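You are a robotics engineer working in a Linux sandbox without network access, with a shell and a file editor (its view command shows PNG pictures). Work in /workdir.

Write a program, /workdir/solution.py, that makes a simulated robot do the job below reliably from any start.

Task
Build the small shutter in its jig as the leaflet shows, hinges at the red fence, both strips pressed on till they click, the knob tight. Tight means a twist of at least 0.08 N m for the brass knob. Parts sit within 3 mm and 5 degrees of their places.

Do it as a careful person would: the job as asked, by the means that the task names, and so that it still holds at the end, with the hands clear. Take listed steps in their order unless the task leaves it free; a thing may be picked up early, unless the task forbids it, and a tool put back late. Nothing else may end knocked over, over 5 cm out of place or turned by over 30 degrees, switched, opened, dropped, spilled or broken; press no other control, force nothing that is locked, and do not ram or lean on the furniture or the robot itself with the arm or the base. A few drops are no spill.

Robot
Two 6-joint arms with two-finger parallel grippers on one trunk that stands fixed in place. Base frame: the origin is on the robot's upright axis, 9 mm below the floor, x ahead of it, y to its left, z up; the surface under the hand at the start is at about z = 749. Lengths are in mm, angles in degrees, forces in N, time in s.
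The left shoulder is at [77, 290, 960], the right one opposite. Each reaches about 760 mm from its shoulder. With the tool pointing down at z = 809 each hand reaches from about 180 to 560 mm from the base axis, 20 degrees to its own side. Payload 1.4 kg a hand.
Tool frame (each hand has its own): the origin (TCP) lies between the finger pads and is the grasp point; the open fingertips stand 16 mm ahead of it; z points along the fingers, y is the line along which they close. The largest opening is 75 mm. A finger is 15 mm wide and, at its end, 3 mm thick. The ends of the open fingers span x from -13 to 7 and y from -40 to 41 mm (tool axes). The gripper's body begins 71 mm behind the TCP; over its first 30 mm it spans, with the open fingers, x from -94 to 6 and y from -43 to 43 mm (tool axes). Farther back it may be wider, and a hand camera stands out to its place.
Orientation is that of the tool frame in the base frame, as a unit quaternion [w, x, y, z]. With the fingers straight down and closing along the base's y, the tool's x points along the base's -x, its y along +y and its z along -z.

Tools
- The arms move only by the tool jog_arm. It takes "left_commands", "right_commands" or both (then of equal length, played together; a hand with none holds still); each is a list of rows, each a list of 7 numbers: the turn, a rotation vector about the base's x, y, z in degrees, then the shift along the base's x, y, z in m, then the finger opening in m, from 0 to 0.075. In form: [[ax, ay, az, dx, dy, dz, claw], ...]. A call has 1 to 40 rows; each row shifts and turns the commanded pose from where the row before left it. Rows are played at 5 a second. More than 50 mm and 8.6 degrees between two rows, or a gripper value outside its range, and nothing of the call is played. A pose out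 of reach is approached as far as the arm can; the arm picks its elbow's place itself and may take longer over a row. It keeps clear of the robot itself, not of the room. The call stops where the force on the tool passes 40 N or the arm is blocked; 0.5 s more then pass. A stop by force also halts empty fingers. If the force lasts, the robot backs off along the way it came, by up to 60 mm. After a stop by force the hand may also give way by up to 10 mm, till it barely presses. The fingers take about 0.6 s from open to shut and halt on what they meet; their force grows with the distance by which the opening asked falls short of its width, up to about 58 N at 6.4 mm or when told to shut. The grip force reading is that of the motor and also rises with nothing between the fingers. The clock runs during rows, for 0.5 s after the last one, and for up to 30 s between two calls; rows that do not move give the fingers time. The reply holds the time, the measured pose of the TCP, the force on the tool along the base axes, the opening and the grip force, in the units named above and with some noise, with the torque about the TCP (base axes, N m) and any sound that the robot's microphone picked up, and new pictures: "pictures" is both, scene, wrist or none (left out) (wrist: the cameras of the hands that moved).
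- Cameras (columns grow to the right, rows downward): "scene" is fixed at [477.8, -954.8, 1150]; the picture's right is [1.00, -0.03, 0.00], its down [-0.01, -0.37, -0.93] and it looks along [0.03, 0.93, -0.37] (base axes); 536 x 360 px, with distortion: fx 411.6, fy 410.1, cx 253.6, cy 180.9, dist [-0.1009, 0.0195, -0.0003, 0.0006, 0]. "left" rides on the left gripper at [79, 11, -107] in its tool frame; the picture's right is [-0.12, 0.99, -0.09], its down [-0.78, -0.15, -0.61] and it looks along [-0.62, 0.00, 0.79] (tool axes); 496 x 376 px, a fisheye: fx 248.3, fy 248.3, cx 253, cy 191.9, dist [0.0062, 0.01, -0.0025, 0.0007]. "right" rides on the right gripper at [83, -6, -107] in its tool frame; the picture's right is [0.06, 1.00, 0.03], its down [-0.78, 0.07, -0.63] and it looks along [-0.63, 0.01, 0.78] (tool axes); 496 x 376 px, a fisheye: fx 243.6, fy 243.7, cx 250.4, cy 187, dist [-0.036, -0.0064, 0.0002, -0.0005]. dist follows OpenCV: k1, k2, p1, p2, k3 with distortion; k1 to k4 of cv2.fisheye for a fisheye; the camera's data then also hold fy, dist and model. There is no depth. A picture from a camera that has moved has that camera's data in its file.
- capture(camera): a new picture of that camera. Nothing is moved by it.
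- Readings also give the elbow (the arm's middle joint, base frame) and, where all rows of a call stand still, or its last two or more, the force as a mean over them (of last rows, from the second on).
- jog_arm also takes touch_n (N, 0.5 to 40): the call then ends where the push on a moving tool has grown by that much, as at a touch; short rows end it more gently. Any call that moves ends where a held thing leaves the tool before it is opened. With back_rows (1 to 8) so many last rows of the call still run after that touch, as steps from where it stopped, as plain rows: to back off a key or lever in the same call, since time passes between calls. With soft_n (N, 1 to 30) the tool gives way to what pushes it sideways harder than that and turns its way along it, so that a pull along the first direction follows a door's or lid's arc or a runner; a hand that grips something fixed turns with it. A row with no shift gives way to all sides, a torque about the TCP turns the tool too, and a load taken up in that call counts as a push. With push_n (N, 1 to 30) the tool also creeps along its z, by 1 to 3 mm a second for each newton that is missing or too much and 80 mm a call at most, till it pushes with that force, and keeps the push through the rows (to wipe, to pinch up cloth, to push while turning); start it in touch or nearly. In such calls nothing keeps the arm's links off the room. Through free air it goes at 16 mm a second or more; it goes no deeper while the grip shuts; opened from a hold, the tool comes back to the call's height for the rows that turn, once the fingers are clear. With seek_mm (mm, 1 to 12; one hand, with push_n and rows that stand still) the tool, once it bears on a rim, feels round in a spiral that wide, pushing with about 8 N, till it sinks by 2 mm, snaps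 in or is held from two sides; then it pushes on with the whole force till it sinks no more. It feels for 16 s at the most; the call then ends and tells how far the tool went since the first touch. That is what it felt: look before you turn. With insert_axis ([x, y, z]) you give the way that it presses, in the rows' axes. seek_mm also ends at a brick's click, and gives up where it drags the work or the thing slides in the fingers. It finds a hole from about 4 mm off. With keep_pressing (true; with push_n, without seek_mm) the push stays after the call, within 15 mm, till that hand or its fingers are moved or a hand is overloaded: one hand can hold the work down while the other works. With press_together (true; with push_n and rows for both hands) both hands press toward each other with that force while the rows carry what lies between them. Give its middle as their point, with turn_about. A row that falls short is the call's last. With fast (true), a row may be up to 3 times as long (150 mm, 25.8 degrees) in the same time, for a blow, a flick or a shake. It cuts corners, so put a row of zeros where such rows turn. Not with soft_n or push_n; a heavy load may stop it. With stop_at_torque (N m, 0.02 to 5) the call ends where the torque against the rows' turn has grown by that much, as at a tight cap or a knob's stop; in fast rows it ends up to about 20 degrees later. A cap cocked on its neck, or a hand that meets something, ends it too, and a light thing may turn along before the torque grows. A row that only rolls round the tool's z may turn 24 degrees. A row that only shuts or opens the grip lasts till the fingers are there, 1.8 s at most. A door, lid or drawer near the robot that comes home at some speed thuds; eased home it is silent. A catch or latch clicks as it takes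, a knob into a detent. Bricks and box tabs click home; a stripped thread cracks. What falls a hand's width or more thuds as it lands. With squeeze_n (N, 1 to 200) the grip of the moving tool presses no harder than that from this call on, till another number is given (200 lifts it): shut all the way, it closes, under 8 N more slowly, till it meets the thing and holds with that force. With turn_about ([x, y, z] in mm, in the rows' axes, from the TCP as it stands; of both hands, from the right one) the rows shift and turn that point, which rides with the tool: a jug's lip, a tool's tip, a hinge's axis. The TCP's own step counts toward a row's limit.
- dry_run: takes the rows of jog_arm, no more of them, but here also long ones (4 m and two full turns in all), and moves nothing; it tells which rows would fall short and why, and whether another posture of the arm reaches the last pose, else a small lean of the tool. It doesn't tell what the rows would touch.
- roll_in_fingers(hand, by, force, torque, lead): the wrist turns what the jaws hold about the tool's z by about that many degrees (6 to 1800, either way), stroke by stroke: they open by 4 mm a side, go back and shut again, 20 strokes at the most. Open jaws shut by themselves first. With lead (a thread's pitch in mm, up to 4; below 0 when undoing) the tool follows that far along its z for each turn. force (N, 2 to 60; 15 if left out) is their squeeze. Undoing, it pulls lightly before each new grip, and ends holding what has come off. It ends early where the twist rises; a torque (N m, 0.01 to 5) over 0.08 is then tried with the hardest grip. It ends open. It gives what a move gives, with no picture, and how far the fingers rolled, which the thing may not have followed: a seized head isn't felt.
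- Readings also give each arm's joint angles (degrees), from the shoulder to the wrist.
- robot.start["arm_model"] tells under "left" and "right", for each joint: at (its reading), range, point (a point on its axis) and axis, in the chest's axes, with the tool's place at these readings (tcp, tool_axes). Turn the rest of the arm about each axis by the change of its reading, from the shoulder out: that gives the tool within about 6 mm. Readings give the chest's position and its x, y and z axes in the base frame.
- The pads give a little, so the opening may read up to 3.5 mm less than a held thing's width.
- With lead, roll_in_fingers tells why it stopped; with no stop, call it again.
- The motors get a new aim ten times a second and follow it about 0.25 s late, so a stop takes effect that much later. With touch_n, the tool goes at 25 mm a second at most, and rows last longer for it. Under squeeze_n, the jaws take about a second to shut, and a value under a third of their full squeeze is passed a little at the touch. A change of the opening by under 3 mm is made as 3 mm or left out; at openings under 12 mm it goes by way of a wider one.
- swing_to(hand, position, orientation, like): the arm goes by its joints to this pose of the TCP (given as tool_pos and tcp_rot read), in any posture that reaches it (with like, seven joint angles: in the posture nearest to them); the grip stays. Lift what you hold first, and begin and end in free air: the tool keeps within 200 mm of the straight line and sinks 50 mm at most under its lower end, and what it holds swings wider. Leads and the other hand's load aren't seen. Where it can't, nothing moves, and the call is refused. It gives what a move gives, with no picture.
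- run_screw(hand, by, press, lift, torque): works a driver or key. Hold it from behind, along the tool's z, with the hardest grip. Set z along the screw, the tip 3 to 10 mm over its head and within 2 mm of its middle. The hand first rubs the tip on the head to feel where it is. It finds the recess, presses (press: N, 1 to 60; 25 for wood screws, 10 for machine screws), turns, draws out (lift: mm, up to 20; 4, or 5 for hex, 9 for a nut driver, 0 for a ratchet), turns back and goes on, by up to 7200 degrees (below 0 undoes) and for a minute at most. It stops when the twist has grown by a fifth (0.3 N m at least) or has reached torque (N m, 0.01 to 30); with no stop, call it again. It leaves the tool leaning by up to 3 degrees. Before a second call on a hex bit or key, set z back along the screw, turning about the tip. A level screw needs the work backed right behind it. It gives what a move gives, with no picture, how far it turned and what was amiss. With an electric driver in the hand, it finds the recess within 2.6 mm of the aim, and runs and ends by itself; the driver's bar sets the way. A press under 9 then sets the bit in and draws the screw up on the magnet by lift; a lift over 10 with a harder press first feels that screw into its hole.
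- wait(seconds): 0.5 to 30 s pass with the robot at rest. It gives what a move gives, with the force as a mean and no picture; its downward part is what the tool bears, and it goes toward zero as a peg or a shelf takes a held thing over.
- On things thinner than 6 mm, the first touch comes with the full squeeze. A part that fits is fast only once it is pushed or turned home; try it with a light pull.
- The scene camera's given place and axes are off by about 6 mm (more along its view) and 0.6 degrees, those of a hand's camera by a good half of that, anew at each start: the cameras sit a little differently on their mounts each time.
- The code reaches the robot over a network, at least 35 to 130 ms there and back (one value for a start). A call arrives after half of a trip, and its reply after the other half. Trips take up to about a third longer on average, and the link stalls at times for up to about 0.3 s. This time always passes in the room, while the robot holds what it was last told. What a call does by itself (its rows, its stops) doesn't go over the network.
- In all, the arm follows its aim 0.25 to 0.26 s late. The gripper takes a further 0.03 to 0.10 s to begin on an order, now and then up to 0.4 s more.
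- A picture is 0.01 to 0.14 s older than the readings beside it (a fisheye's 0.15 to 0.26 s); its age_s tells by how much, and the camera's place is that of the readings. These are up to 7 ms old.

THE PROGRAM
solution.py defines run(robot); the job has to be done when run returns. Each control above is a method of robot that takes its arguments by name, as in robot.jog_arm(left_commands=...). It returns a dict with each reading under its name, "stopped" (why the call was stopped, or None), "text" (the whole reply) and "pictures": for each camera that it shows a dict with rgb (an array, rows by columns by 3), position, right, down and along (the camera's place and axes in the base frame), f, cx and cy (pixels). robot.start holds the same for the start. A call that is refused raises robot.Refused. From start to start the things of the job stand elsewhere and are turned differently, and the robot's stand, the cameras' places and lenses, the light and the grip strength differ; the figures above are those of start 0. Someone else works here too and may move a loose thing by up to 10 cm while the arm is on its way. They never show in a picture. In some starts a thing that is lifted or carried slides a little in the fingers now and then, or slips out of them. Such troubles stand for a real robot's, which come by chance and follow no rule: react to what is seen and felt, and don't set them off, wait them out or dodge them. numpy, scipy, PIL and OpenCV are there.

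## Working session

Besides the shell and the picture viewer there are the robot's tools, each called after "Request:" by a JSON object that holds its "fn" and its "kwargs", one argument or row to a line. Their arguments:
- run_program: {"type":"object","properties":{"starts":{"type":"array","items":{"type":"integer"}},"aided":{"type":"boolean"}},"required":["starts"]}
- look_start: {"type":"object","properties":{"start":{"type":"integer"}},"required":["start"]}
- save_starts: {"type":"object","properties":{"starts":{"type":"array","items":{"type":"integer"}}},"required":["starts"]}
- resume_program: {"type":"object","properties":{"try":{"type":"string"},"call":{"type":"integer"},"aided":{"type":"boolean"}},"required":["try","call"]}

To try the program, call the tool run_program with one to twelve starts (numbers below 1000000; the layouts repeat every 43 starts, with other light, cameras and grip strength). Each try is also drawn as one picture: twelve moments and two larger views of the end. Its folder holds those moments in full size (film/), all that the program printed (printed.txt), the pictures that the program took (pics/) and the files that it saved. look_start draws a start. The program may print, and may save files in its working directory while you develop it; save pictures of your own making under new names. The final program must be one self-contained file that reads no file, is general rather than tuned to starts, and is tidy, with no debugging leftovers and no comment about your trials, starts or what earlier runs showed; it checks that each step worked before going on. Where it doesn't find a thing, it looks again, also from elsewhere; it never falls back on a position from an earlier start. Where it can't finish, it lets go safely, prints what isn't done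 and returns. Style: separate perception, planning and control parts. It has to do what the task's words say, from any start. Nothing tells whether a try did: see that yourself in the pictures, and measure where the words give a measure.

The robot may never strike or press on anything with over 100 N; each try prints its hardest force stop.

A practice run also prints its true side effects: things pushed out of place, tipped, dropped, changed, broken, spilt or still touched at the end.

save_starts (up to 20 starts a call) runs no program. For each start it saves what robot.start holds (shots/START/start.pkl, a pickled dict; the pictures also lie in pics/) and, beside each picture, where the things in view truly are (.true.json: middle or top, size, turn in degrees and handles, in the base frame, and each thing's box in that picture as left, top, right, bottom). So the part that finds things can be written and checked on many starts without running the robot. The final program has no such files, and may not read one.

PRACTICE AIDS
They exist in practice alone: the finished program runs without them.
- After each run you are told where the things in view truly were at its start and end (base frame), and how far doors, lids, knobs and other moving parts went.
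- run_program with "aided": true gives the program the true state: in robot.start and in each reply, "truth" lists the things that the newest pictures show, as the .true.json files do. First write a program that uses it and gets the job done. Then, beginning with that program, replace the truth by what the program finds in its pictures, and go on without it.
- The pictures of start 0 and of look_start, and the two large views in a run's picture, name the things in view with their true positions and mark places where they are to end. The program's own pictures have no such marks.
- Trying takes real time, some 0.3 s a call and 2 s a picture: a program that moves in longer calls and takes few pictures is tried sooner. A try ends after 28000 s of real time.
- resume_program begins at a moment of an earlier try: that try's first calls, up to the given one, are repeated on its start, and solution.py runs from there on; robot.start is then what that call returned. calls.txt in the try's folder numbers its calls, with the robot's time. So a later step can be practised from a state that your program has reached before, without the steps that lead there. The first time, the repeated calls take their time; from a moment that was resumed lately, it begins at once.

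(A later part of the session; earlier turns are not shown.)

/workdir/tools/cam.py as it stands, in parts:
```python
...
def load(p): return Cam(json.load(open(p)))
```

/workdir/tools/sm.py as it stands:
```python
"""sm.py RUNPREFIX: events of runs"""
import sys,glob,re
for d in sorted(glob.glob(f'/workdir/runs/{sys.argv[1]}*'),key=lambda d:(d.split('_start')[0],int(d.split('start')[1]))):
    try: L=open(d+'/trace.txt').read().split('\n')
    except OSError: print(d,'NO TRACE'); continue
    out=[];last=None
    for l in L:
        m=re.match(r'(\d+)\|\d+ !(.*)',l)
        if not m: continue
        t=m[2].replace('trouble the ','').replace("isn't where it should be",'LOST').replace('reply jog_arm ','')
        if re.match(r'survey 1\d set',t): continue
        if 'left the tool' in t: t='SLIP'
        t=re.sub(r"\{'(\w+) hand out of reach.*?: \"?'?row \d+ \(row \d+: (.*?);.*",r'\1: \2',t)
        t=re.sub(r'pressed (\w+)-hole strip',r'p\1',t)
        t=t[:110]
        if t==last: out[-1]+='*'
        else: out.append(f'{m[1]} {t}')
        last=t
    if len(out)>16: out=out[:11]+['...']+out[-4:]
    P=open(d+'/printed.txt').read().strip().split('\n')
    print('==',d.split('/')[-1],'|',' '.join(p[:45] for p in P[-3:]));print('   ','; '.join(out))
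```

```bash
cd /workdir; python3 tools/sm.py 041 | cut -c1-900; cat > tools/tilt.py <<'EOF'
"""tilt.py RUNNO: parts that ended upside down (aided runs)"""
import glob,pickle,sys
for d in sorted(glob.glob(f'/workdir/runs/{sys.argv[1]}_*/log.pkl')):
    C=pickle.load(open(d,'rb'))['calls']; T=[c[2]['truth'] for c in C if c[2].get('truth')][-2:]
    print(d.split('/')[-2][9:],sorted({(t['name'],t['tilt']) for x in T for t in x if t.get('tilt',0)>45}),end='; ')
EOF
python3 tools/tilt.py 041
```

```text
== 041_start15 | The shutter is built. calls 707 pics 204 cpu 127
    142 dragged [-76.83  10.01  -0.  ] [-75.26   9.89   1.94] [-2.6, 0.4, 3.6]; 151 search cross rail 4 True [680. 168. 746.] [-0.  0.  1.]; 157 search cross rail 7 True [681. 167. 746.] [-0. -0.  1.]; 167 dragged [-54.51  12.01  -0.  ] [-53.89  11.82  -1.43] [3.1, -0.3, 2.6]; 176 search cross rail 4 True [632. 176. 746.] [-0.    0.02  1.  ]; 183 search cross rail 7 True [632. 176. 746.] [0.   0.01 1.  ]; 476 {'heard': 'snap'}; 477 pthree 14 True; 520 {'heard': 'snap'}; 521 ptwo 14 True; 698 tightened right 31 10 0.05 44 0.27
== 041_start16 | The shutter is built. calls 589 pics 180 cpu 69
    198 sits slat 2 from the right [77. 65.  7.  6.] [-0.2  0.2 -0.1 -0.2  0.2 -0. ]; 228 sits slat 3 from the right [78. 71.  6.  3.] [0.8 1.  3.7 0.8 0.8 2.7]; 389 {'heard': 'snap'}; 390 pthree 14 True; 434 {'heard': 'snap'}; 435 ptwo 14 True; 580 tightened left 26 10 0.03 32 0.18
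== 041_start18 | The shutter is built. calls 662 pics 202 cpu 82
    36 drawn out studded stile 0.00 63.49; 153 short 10.28; 153 cross rail LOST; 162 search cross rail 4 True [501.  47. 759.] [0.   0.01 1.  ]; 168 search cross rail 7 True [501.  47. 759.] [-0.    0.01  1.  ]; 474 {'heard': 'snap'}; 475 ptwo 19 True; 510 {'heard': 'snap'}; 511 pthree 14 True; 653 tightened right 27 9 0.04 32 0.19
== 041_start23 | The shutter is built. calls 750 pics 214 cpu 115
    139 dragged [-124.92   26.35   -0.  ] [-127.76   24.18   -1.82] [-0.2, 0.0, 2.8]; 148 search cross rail 4 True [545. 260. 747.] [-0. -0.  1.]; 154 search cross rail 7 True [545. 260. 747.] [-0.   -0.02  1.  ]; 165 {'stopped': 'stopped in row 3 (left hand): the force on the tool passed its limit at 42 N (the readings are fr; 165 left arm met something; 170 {'stopped': 'stopped in row 4 (left hand): the force on the tool passed its limit at 43 N (the readings are fr; 170 left arm met something; 419 slat 7 from the right didn't go in; 508 {'heard': 'snap'}; 509 pthree 14 True; 550 {'heard': 'snap'}; 551 ptwo 14 True; 570 knob LOST; 578 search knob 4 True [ 506. -415.  751.] [-0.  0.  1.]; 584 search knob 7 True [ 506. -415.  751.] [0. 0. 1.]; 741 tightened right 32 9 0.05 32 0.19
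== 041_start26 | The shutter is built. calls 660 pics 188 cpu 87
    37 drawn out hinged stile 32.00 14.56; 69 drawn out studded stile 12.76 42.72; 112 cross rail LOST; 120 search cross rail 4 True [470. 310. 740.] [ 0.    0.07 -1.  ]; 126 search cross rail 7 True [469. 310. 740.] [ 0.   -0.04 -1.  ]; 406 drawn out three-hole strip 27.86 26.00; 438 {'heard': 'snap'}; 439 pthree 19 True; 447 drawn out two-hole strip 28.07 52.59; 480 {'heard': 'snap'}; 481 ptwo 14 True; 651 tightened right 24 12 0.04 32 0.21
== 041_start34 | The shutter is built. calls 789 pics 213 cpu 91
    36 drawn out hinged stile 1.22 98.20; 62 drawn out studded stile 1.14 93.32; 395 slat 6 from the right didn't go in; 503 {'heard': 'snap'}; 504 ptwo 14 True; 544 {'heard': 'snap'}; 545 pthree 14 True; 761 SLIP; 780 tightened left 14 25 0.04 44 0.27
== 041_start35 | The shutter is built. calls 778 pics 225 cpu 115
    153 dragged [-72.67  11.23  -0.  ] [-73.81  12.35  -1.49] [1.0, 0.9, 3.3]; 162 search cross rail 4 True [622. 229. 754.] [0. 0. 1.]; 168 search cross rail 7 True [622. 229. 754.] [-0.   -0.01 -1.  ]; 207 dragged [-19.92   6.21  -0.  ] [-18.62   3.99   1.51] [4.5, -0.9, 1.0]; 216 search cross rail 4 True [635.  21. 754.] [0.   0.01 1.  ]; 222 search cross rail 7 True [635.  21. 754.] [0.   0.01 1.  ]; 534 {'heard': 'snap'}; 535 pthree 14 True; 581 two-hole strip didn't go in; 615 {'heard': 'snap'}; 616 ptwo 14 True; 769 tightened right 31 8 0.05 32 0.17
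== 041_start39 | The shutter is built. calls 674 pics 194 cpu 76
    33 knob LOST; 41 search knob 4 True [680. -77. 753.] [0. 0. 1.]; 47 search knob 7 True [679. -77. 753.] [ 0. -0.  1.]; 449 {'heard': 'snap'}; 450 pthree 14 True; 491 {'heard': 'snap'}; 492 ptwo 14 True; 665 tightened right 32 10 0.05 32 0.16
== 041_start40 | Giving up: too many tries at one step. Not done: hinged stile, right cross rail, lef calls 446 pics 144 cpu 90
    95 studded stile didn't go in***********; 360 studded stile LOST; 368 search studded stile 4 False [521.  44. 781.] [ 0. -0.  1.]; 374 search studded stile 7 True [578.  63. 779.] [ 0.05 -0.01  1.  ]; 408 trouble out of reach of the right arm
== 041_start41 | Giving up: the three-hole strip wasn't found. Not done: hinged stile, studded stile, right  calls 48 pics 23 cpu 213
    28 survey 16 {'three-hole strip', 'studded stile', 'rest'}; 40 survey 22 {'three-hole strip', 'rest'}; 44 survey 24 {'three-hole strip', 'rest'}; 46 survey 25 {'three-hole strip', 'rest'}
== 041_start42 | The shutter is built. calls 661 pics 205 cpu 99
    95 studded stile LOST; 103 search studded stile 4 True [ 397. -173.  761.] [-0.    0.01  1.  ]; 109 search studded stile 7 True [ 398. -173.  761.] [0.   0.02 1.  ]; 280 drawn out slat 1.15 15.53; 359 drawn out slat 1.28 9.17; 441 {'heard': 'snap'}; 442 pthree 14 True; 472 two-hole strip didn't go in; 478 trouble out of reach of the right arm; 515 {'heard': 'snap'}; 516 ptwo 19 True; 652 tightened left 31 8 0.04 32 0.27
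== 041_start43 | The shutter is built. calls 714 pics 215 cpu 81
    312 sits slat 2 from the right [107.  96.  12.  10.] [-0.1 -0.1 -0.  -0.1 -0.1 -0. ]; 338 trouble out of reach of the left arm; 342 slat LOST; 350 search slat 4 True [437. -38. 776.] [-0.    0.51  0.86]; 356 search slat 7 True [437. -38. 775.] [-0.    0.51  0.86]; 518 {'heard': 'snap'}; 519 pthree 14 True; 557 {'heard': 'snap'}; 558 ptwo 14 True; 705 tightened left 31 8 0.02 32 0.17
15 []; 16 []; 18 []; 23 []; 26 []; 34 []; 35 []; 39 []; 40 []; 41 []; 42 []; 43 []; 
```

```bash
cd /workdir && ls && wc -l src/* && ls runs | tail -30
```

```text
camerr.pkl
data
exp
layouts.pkl
pics
runs
shots
solution.py
src
src_old1
start0
tools
view
   373 src/a_geometry.py
   524 src/b_perception.py
   435 src/c_finder.py
   163 src/d_planning.py
   507 src/e_transfer.py
   168 src/f_control.py
   150 src/g_survey.py
   365 src/h_handling.py
   153 src/i_job.py
  2838 total
037_start25
037_start26
037_start6
037_start7
038_start28
038_start29
038_start30
038_start31
038_start32
038_start33
038_start34
038_start35
038_start36
038_start37
038_start38
038_start39
039_start33
040_start33
041_start15
041_start16
041_start18
041_start23
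041_start26
041_start34
041_start35
041_start39
041_start40
041_start41
041_start42
041_start43
```

```bash
cd /workdir && cat src/h_handling.py
```

```text
LYING, PUSHED = [1.0, 1.0, 0.15, 0.1, 0.05, 0.4], [7, 7, 0.15, 0.1, 0.05, 3]
STEADY, SLIPPED = [0.15, 0.03, 0.15, 0.1, 0.15, 0.03], [4, 0.03, 3, 0.3, 4, 0.03]
SEATED, ASKEW = [0.4, 0.3, 0.2, 0.3, 0.1, 0.1], [3, 3, 5, 5, 3, 2]


def clicked(arm):
    return 'snap' in arm.heard or 'click' in arm.heard


class Watch:
    """Looks at the thing being handled."""

    def __init__(self, scene, arms, survey):
        self.scene, self.arms, self.survey, self.places = scene, arms, survey, []

    def post(self, hand, thing, poses, postures=()):
        """Brings a hand to a new place from where it sees a thing at the poses, past the other arm in the postures."""
        spine = np.outer([-1, -0.9, -0.5, 0, 0.5, 0.9, 1], [thing.half[0] + 8, 0, 0])
        points = np.vstack([apply(pose, spine) for pose in poses])
        route = self.survey.lookouts[hand].route(points, unlike=self.places, others=postures)
        if route:
            self.arms[hand].travel(route, OPEN)
            self.places.append(self.scene.cameras[hand].pose[:3, 3])
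        return [hand] if route else []

    def views(self, hands, but):
        """New views, tied to the jig and to what sits in it."""
        scene, views = self.scene, [self.arms[hand].look() for hand in hands]
        fixed = [thing for thing in scene.known() if thing.parent is scene.jig and thing.kind not in FITTINGS]
        for view in views:
            matches = scene.track(view, [scene.jig] + [thing for thing in fixed if thing is not but])
            trace('fixed', view.hand, ' '.join('%d/%d' % (m.seen, m.total) for m in matches.values()))
        return views

    def decide(self, views, thing, beliefs):
        """Fits saved beliefs about a thing to the views; keeps the first unless a later one is clearly better."""
        scene, best = self.scene, None
        for belief in beliefs:
            scene.restore(belief)
            was = thing.local
            match = sum((scene.track(view, [thing])[thing] for view in views), Match())
            trace('sight', thing.kind, match.counts.round(), to_twist(inv(was) @ thing.local))
            if not best or match.score > best[0].score + 3 + 0.06 * match.total and match.share > best[0].share + 0.02:
                best = match, scene.save()
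        scene.restore(best[1])
        return best[0]

    def sight(self, thing, hands):
        """Looks whether a thing is near where it is believed to be. A held part whose ends aren't seen may have slid."""
        scene, views, beliefs = self.scene, self.views(hands, thing), []
        for spread in (STEADY, SLIPPED) if thing.held else (LYING, PUSHED):
            scene.loosen(thing, spread, thing.parent.pose if thing.held else level_frame(thing.pose))
            beliefs.append(scene.save())
        match = self.decide(views, thing, beliefs)
        if not (thing.held and match.long and match.ends_amiss):
            return match
        for slid in np.outer(np.arange(10, 0.7 * thing.half[0], 10), (-1, 1)).ravel():
            scene.restore(beliefs[1])
            thing.local = thing.local @ shift(slid)
            beliefs.append(scene.save())
        return self.decide(views, thing, beliefs)

    def sits(self, thing, seat, hands):
        """Looks whether a part that was let go has come to sit in its seat; if it doesn't seem to, also from elsewhere."""
        scene, views, left_at = self.scene, [], inv(self.scene.jig.pose) @ thing.pose
        for hand in (None, hands[-1], hands[0]):
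            if hand:
                self.survey.park(OTHER[hand])
            views += self.views(self.post(hand, thing, [seat.pose]) if hand else hands, thing)
            beliefs = []
            for local, spread in ((seat.resting, SEATED), (left_at, ASKEW)):
                scene.put(thing, scene.jig, local, spread)
                beliefs.append(scene.save())
            match = self.decide(views, thing, beliefs)
            trace('!' * bool(hand) + 'sits', seat.name, match.counts.round(), end_offsets(thing, scene.jig.pose @ seat.resting).ravel().round(1))
            if match.share > 0.45 and seat.holds(thing, thing.pose):
                return True
        if match.share < 0.6:
            raise Lost(thing)
        return False


class Handling:
    """Takes, carries and puts things, with a look before and after each move."""
    TIGHT = 0.15

    def __init__(self, scene, arms, survey):
        self.scene, self.arms, self.survey, self.watch = scene, arms, survey, Watch(scene, arms, survey)

    def hover(self, hand, poses, opening=None):
        """Travels to the first of the tool poses that the arm can take freely, or else to the last.

        At full stretch, the higher of them are taken a little farther in.
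        """
        arm, space, poses = self.arms[hand], Space(self.scene, hand), list(poses)
        inward = unit((SHOULDER[hand] - poses[-1][:3, 3]) * [1, 1, 0])
        for pose in poses:
            if not arm.tool.joints_for(pose)[2] > 48:
                pose = shift(*0.25 * inward * (pose - poses[-1])[2, 3]) @ pose
            joints = arm.tool.joints_for(pose)
            if joint_room(joints) > 1 and space.room(joints, opening, 8) >= 8:
                break
        arm.travel(space.route(arm.reaching(pose), opening), opening)

    def confirm(self, thing, hand):
        match = self.watch.sight(thing, [hand])
        if match.ends_amiss or match.total > 8 and match.share < (0.6 if thing.kind == 'knob' else 0.5):
            raise Lost(thing)

    def feel(self, thing, hold):
        """Checks by the opening of the fingers that they have the thing."""
        gap = self.scene.tools[hold.hand].gap
        if not max(hold.width - 4.5 - 9 * (thing.kind == 'knob'), 1.5) < gap < hold.width + 2.5:
            trace('!gap', gap, hold.width)
            raise Lost(thing)

    def take(self, thing, hold):
        arm, leaning = self.arms[hold.hand], inv(thing.pose) @ hold.pose

        def tool(back=0.0):
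            return thing.pose @ shift(*hold.way * back) @ leaning @ hold.grasp

        def short():
            return (inv(thing.pose) @ (arm.tool.pose - tool()))[:3, 3] @ hold.way

        self.survey.park(OTHER[hold.hand])
        self.hover(hold.hand, map(tool, (90, 60, hold.rise)), OPEN)
        self.confirm(thing, hold.hand)
        arm.settle(tool(hold.depth + 14), 2.5, 4, hold.opening)
        self.confirm(thing, hold.hand)
        arm.settle(tool(hold.depth + 9), 1.5)
        arm.glide(tool())
        trace('down', short(), to_twist(inv(tool()) @ arm.tool.pose))
        if 0.7 + 0.15 * hold.depth < abs(short()) < 9:
            arm.settle(tool(), 2.5, 0.7 + 0.15 * hold.depth)
        if short() > 0.6 * hold.depth:
            trace('!short', short())
            raise Lost(thing)
        arm.grip(0)
        trace('gripped', arm.tool.gap, hold.width, to_twist(inv(tool()) @ arm.tool.pose))
        self.feel(thing, hold)
        lift = plan_lift(thing, thing.pose[:3, :3] @ hold.way * hold.rise)
        self.clasp(thing, hold, tool())
        arm.glide(*lift @ arm.tool.pose, stride=8)
        self.feel(thing, hold)

    def clasp(self, thing, hold, aimed):
        """Takes in that the fingers have shut on a thing, which centres it and turns it parallel to the pads."""
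        scene, tool = self.scene, self.scene.tools[hold.hand]
        lean = norm(to_twist(inv(hold.tool(thing.pose)) @ aimed)[3:])
        scene.attach(thing, tool)
        thing.local = from_twist(to_twist(inv(tool.pose) @ aimed) * [1, 0, 1, 0, 1, 0]) @ inv(hold.grasp)
        scene.loosen(thing, [0.5, 0.4, 0.5 + lean / 8, 0.3, 0.7, 0.3], tool.pose)
        scene.loosen(thing, [0, 0, 0, 0.8 + lean / 4, 0, 0])

    def let_go(self, thing, hold, clear=14):
        arm = self.arms[hold.hand]
        arm.grip(hold.opening)
        arm.glide(shift(*thing.pose[:3, :3] @ hold.way * (hold.depth + clear)) @ arm.tool.pose, stride=8)

    def pass_on(self, thing, giving, taking):
        giver, taker = self.arms[giving.hand], self.arms[taking.hand]
        self.survey.park(taking.hand)
        self.hover(giving.hand, [giving.tool(giving.pose)])
        giver.settle(giving.tool(giving.pose), 5, 5)
        self.hover(taking.hand, [taking.tool(thing.pose, Meeting.APPROACH)], taking.opening)
        self.feel(thing, giving)
        self.watch.sight(thing, [taking.hand, giving.hand])
        taker.settle(taking.tool(thing.pose, 30), 3)
        taker.glide(taking.tool(thing.pose), stride=5)
        taker.grip(0)
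        trace('taken', taker.tool.gap, to_twist(inv(taking.tool(thing.pose)) @ taker.tool.pose))
        if abs(taker.tool.gap + 1 - taking.width) > 2.5:
            self.let_go(thing, taking, 30)
            raise Trouble('the %s was not passed on' % thing.kind)
        self.clasp(thing, taking, taking.tool(thing.pose))
        self.let_go(thing, giving, 30)
        self.scene.loosen(thing, [2, 0, 2, 0, 1.5, 0], taker.tool.pose)
        self.survey.park(giving.hand)
        self.feel(thing, taking)

    def set_down(self, thing, hold):
        scene, arm = self.scene, self.arms[hold.hand]
        self.survey.park(OTHER[hold.hand])
        self.hover(hold.hand, [hold.tool(hold.pose, back) for back in (50, hold.rise)])
        self.feel(thing, hold)
        self.watch.sight(thing, [hold.hand])
        self.feel(thing, hold)
        arm.settle(shift(z=14) @ hold.pose @ inv(thing.local), 2.5)
        arm.glide(shift(z=-2) @ hold.pose @ inv(thing.local))
        trace('set down', to_twist(inv(hold.pose) @ thing.pose))
        scene.put(thing, scene.table, inv(scene.table.pose) @ hold.pose, np.zeros(6))
        scene.loosen(thing, [3, 3, 0.3, 0.1, 0.1, 1.5], level_frame(thing.pose))
        self.let_go(thing, hold)

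    def drag(self, thing, plan):
        """Draws a part nearer with the fingertips hooked over its far edge."""
        arm = self.arms[plan.hand]
        self.survey.park(OTHER[plan.hand])
        self.hover(plan.hand, [shift(z=rise) @ thing.pose @ plan.touch for rise in (80, 50, 30)], 0)
        self.confirm(thing, plan.hand)
        arm.settle(shift(z=18) @ thing.pose @ plan.touch, 3)
        self.confirm(thing, plan.hand)
        touch, force = thing.pose @ plan.touch, np.array([0, 0, -2.5])
        arm.glide(touch)
        arm.glide(touch, force=force)
        arm.glide(shift(*plan.pull) @ touch, stride=6, force=force + 1.5 * unit(plan.pull))
        trace('!dragged', plan.pull, (arm.tool.pose - touch)[:3, 3], arm.reply[plan.hand + '_contact_force'])
        thing.local = thing.local @ plan.outcome
        arm.rise(45)
        thing.found = False

    def line_up(self, thing, hold, seat, step, eyes):
        """Brings a held part to a pose against its seat."""
        for _ in range(4):
            self.arms[hold.hand].settle(seat.pose @ step @ inv(thing.local), 1.2)
            self.feel(thing, hold)
            self.watch.sight(thing, eyes)
            error = norm(end_offsets(thing, seat.pose @ step) * [1, 1, 0.2]).max()
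            trace('lined', error, end_offsets(thing, seat.pose @ step).ravel(), self.scene.spread(thing, self.scene.jig))
            if error < 1.5:
                return
        if error > 3.5:
            raise Trouble('the %s could not be lined up' % seat.name)

    def lower(self, thing, arm, seat, way, eyes):
        """Lowers a part that is lined up into its seat, and tells whether it went in."""
        def tool(step, deeper=0.0):
            return seat.pose @ shift(z=-deeper) @ step @ inv(thing.local)

        def too_high():
            trace('inserted', end_offsets(thing, seat.pose @ way[-1]).ravel())
            return end_offsets(thing, seat.pose @ way[-1])[:, 2].max()

        if seat.pegged:
            arm.glide(tool(way[0], seat.HOVER + 1))
            if not arm.feel_in(tool(way[0], seat.HOVER + 0.5)):
                return False
        arm.glide(*map(tool, way[1:]))
        for deeper in (2, 5):
            if too_high() > 2:
                arm.shake(arm.reaching(tool(way[-1], deeper)))
        self.watch.sight(thing, eyes)
        trace('in', seat.name, arm.hand, end_offsets(thing, seat.pose @ way[-1]).ravel().round(1))
        return too_high() < (7 if thing.kind == 'knob' else 4.5)

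    def insert(self, thing, hold, seat):
        scene, arm, alike = self.scene, self.arms[hold.hand], symmetries(thing.kind)
        lean, turned = divmod(hold.which, len(alike))
        way = seat.way_in(seat.leans[lean])
        scene.relabel(thing, inv(alike[turned]))
        hold.way, arm.heard = np.array([0, 0, 1]), ''
        self.survey.park(OTHER[hold.hand])
        self.hover(hold.hand, [seat.pose @ way[0] @ shift(z=back) @ inv(thing.local) for back in (25, 12, 0)])
        self.feel(thing, hold)
        lowest = arm.reaching(seat.pose @ way[-1] @ inv(thing.local))
        eyes = self.watch.post(OTHER[hold.hand], thing, [thing.pose, seat.pose], [lowest]) + [hold.hand]
        self.watch.sight(thing, eyes)
        self.line_up(thing, hold, seat, way[0], eyes)
        if not self.lower(thing, arm, seat, way, eyes):
            arm.glide(seat.pose @ way[0] @ inv(thing.local), stride=5)
            scene.loosen(thing, np.multiply(SLIPPED, 0.5), arm.tool.pose)
            raise Trouble("the %s didn't go in" % seat.name)
        scene.attach(thing, scene.table)
        self.let_go(thing, hold)
        self.hover(hold.hand, [shift(z=rise) @ arm.tool.pose for rise in (70, 45, 20, 0)], OPEN)
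        if not self.watch.sits(thing, seat, eyes):
            scene.attach(thing, scene.table)
            raise Trouble('the %s sits askew' % seat.name)
        self.accept(thing, seat, 'strip' in seat.kind and clicked(arm))

    def accept(self, thing, seat, fast=False):
        self.scene.attach(thing, self.scene.jig)
        self.scene.constrain(thing, self.scene.jig, seat.resting, SEATED)
        seat.thing, seat.fast = thing, fast

    def press(self, seat, forces, opening=15):
        """Presses on the middle of a strip, harder and harder, till it clicks."""
        plan = plan_press(self.scene, seat, opening)
        if not plan:
            raise Trouble("the %s can't be reached to press it" % seat.name)
        arm, touch = self.arms[plan[0]], plan[1]
        self.survey.park(OTHER[arm.hand])
        self.hover(arm.hand, [seat.pose @ shift(z=rise) @ touch for rise in (60, 40, 30)], OPEN)
        self.watch.views([arm.hand], None)
        arm.settle(seat.pose @ shift(z=18) @ touch, 2, opening=opening)
        arm.glide(seat.pose @ touch)
        arm.heard = ''
        for force in forces:
            arm.push(np.array([0, 0, -force]))
            seat.fast = clicked(arm)
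            if seat.fast:
                break
        trace('!pressed', seat.name, force, seat.fast)
        arm.rise(30)
        if not seat.fast:
            raise Trouble("the %s didn't click" % seat.name)

    def stroke(self, arm, poses, friction, warily):
        """Turns the knob through the poses, in small steps once it is stiff. Gives the twist that it then bears, or 0."""
        stiff = []
        while len(poses) and len(stiff) < 5:
            count = 1 if stiff or warily else 5
            twist, poses = arm.twist(poses[:count]) - friction, poses[count:]
            if arm.reply['stopped']:
                break
            stiff = stiff + [twist] if twist > self.TIGHT / 2 else []
        trace('stroke', np.round(stiff, 2))
        return np.mean(stiff[-4:]) if len(stiff) > 2 else 0

    def tighten(self, seat, opening=46):
        """Screws the knob down stroke by stroke, till it bears enough twist beyond the friction of the bare wrist.

        The fingers squeeze so lightly that they slip before the thread is harmed, and harder only if they slip too soon.
        """
        hand, stroke = plan_stroke(self.scene, seat, opening)
        if len(stroke) < 5:
            raise Trouble("the knob can't be reached to turn it")
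        arm, squeeze, warily = self.arms[hand], 20, False
        self.survey.park(OTHER[hand])
        self.hover(hand, [seat.pose @ shift(z=rise) @ stroke[0] for rise in (60, 40, 25)], OPEN)
        self.watch.views([hand], seat.thing)
        poses = seat.pose @ stroke
        arm.settle(shift(z=20) @ poses[0], 3, opening=opening)
        arm.settle(poses[0], 2, 2)
        friction = np.mean([arm.twist(leg) for leg in np.array_split(poses[1:], 7)])
        for _ in range(500 // len(poses)):
            arm.travel([arm.reaching(pose) for pose in poses[norm((poses - arm.tool.pose)[:, :3, 0]).argmin()::-1]])
            arm.settle(poses[0], 1.5, 2)
            if abs(arm.grip(0, squeeze) - 2 * seat.thing.half[0]) > 10:
                raise Lost(seat.thing)
            twist = self.stroke(arm, poses[1:], friction, warily)
            tight, warily, squeeze = twist > self.TIGHT, arm.reply['stopped'], min(squeeze + 12 * (twist > 0), 56)
            arm.grip(opening)
            if tight:
                break
        trace('!tightened', hand, len(stroke), _, friction, squeeze, twist)
        arm.rise(25)
        self.hover(hand, [shift(z=rise) @ arm.tool.pose for rise in (40, 20, 0)], OPEN)
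        seat.fast = tight
        seat.fast = self.watch.sits(seat.thing, seat, [hand]) and tight
        if not seat.fast:
            raise Trouble("the knob didn't come tight")

    def abandon(self, thing):
        """Lowers a held thing onto whatever is below it and lets go."""
        arm = self.arms[thing.parent.hand]
        space, low = Space(self.scene, arm.hand), arm.tool.pose
        for pose in shift(z=-np.arange(0, 350, 2)) @ low:
            joints = arm.tool.joints_for(pose)
            if joint_room(joints) < 0 or space.room(joints, enough=1) < 0:
                break
            low = pose
        arm.glide(low, stride=8)
        self.scene.attach(thing, self.scene.table)
        arm.grip(arm.tool.gap + 14)
        arm.rise(50)

    def back_off(self):
        """Lifts each hand that is close to something."""
        for hand, arm in self.arms.items():
            if Space(self.scene, hand).room(arm.tool.joints, enough=12) < 12:
                arm.rise(40)
```

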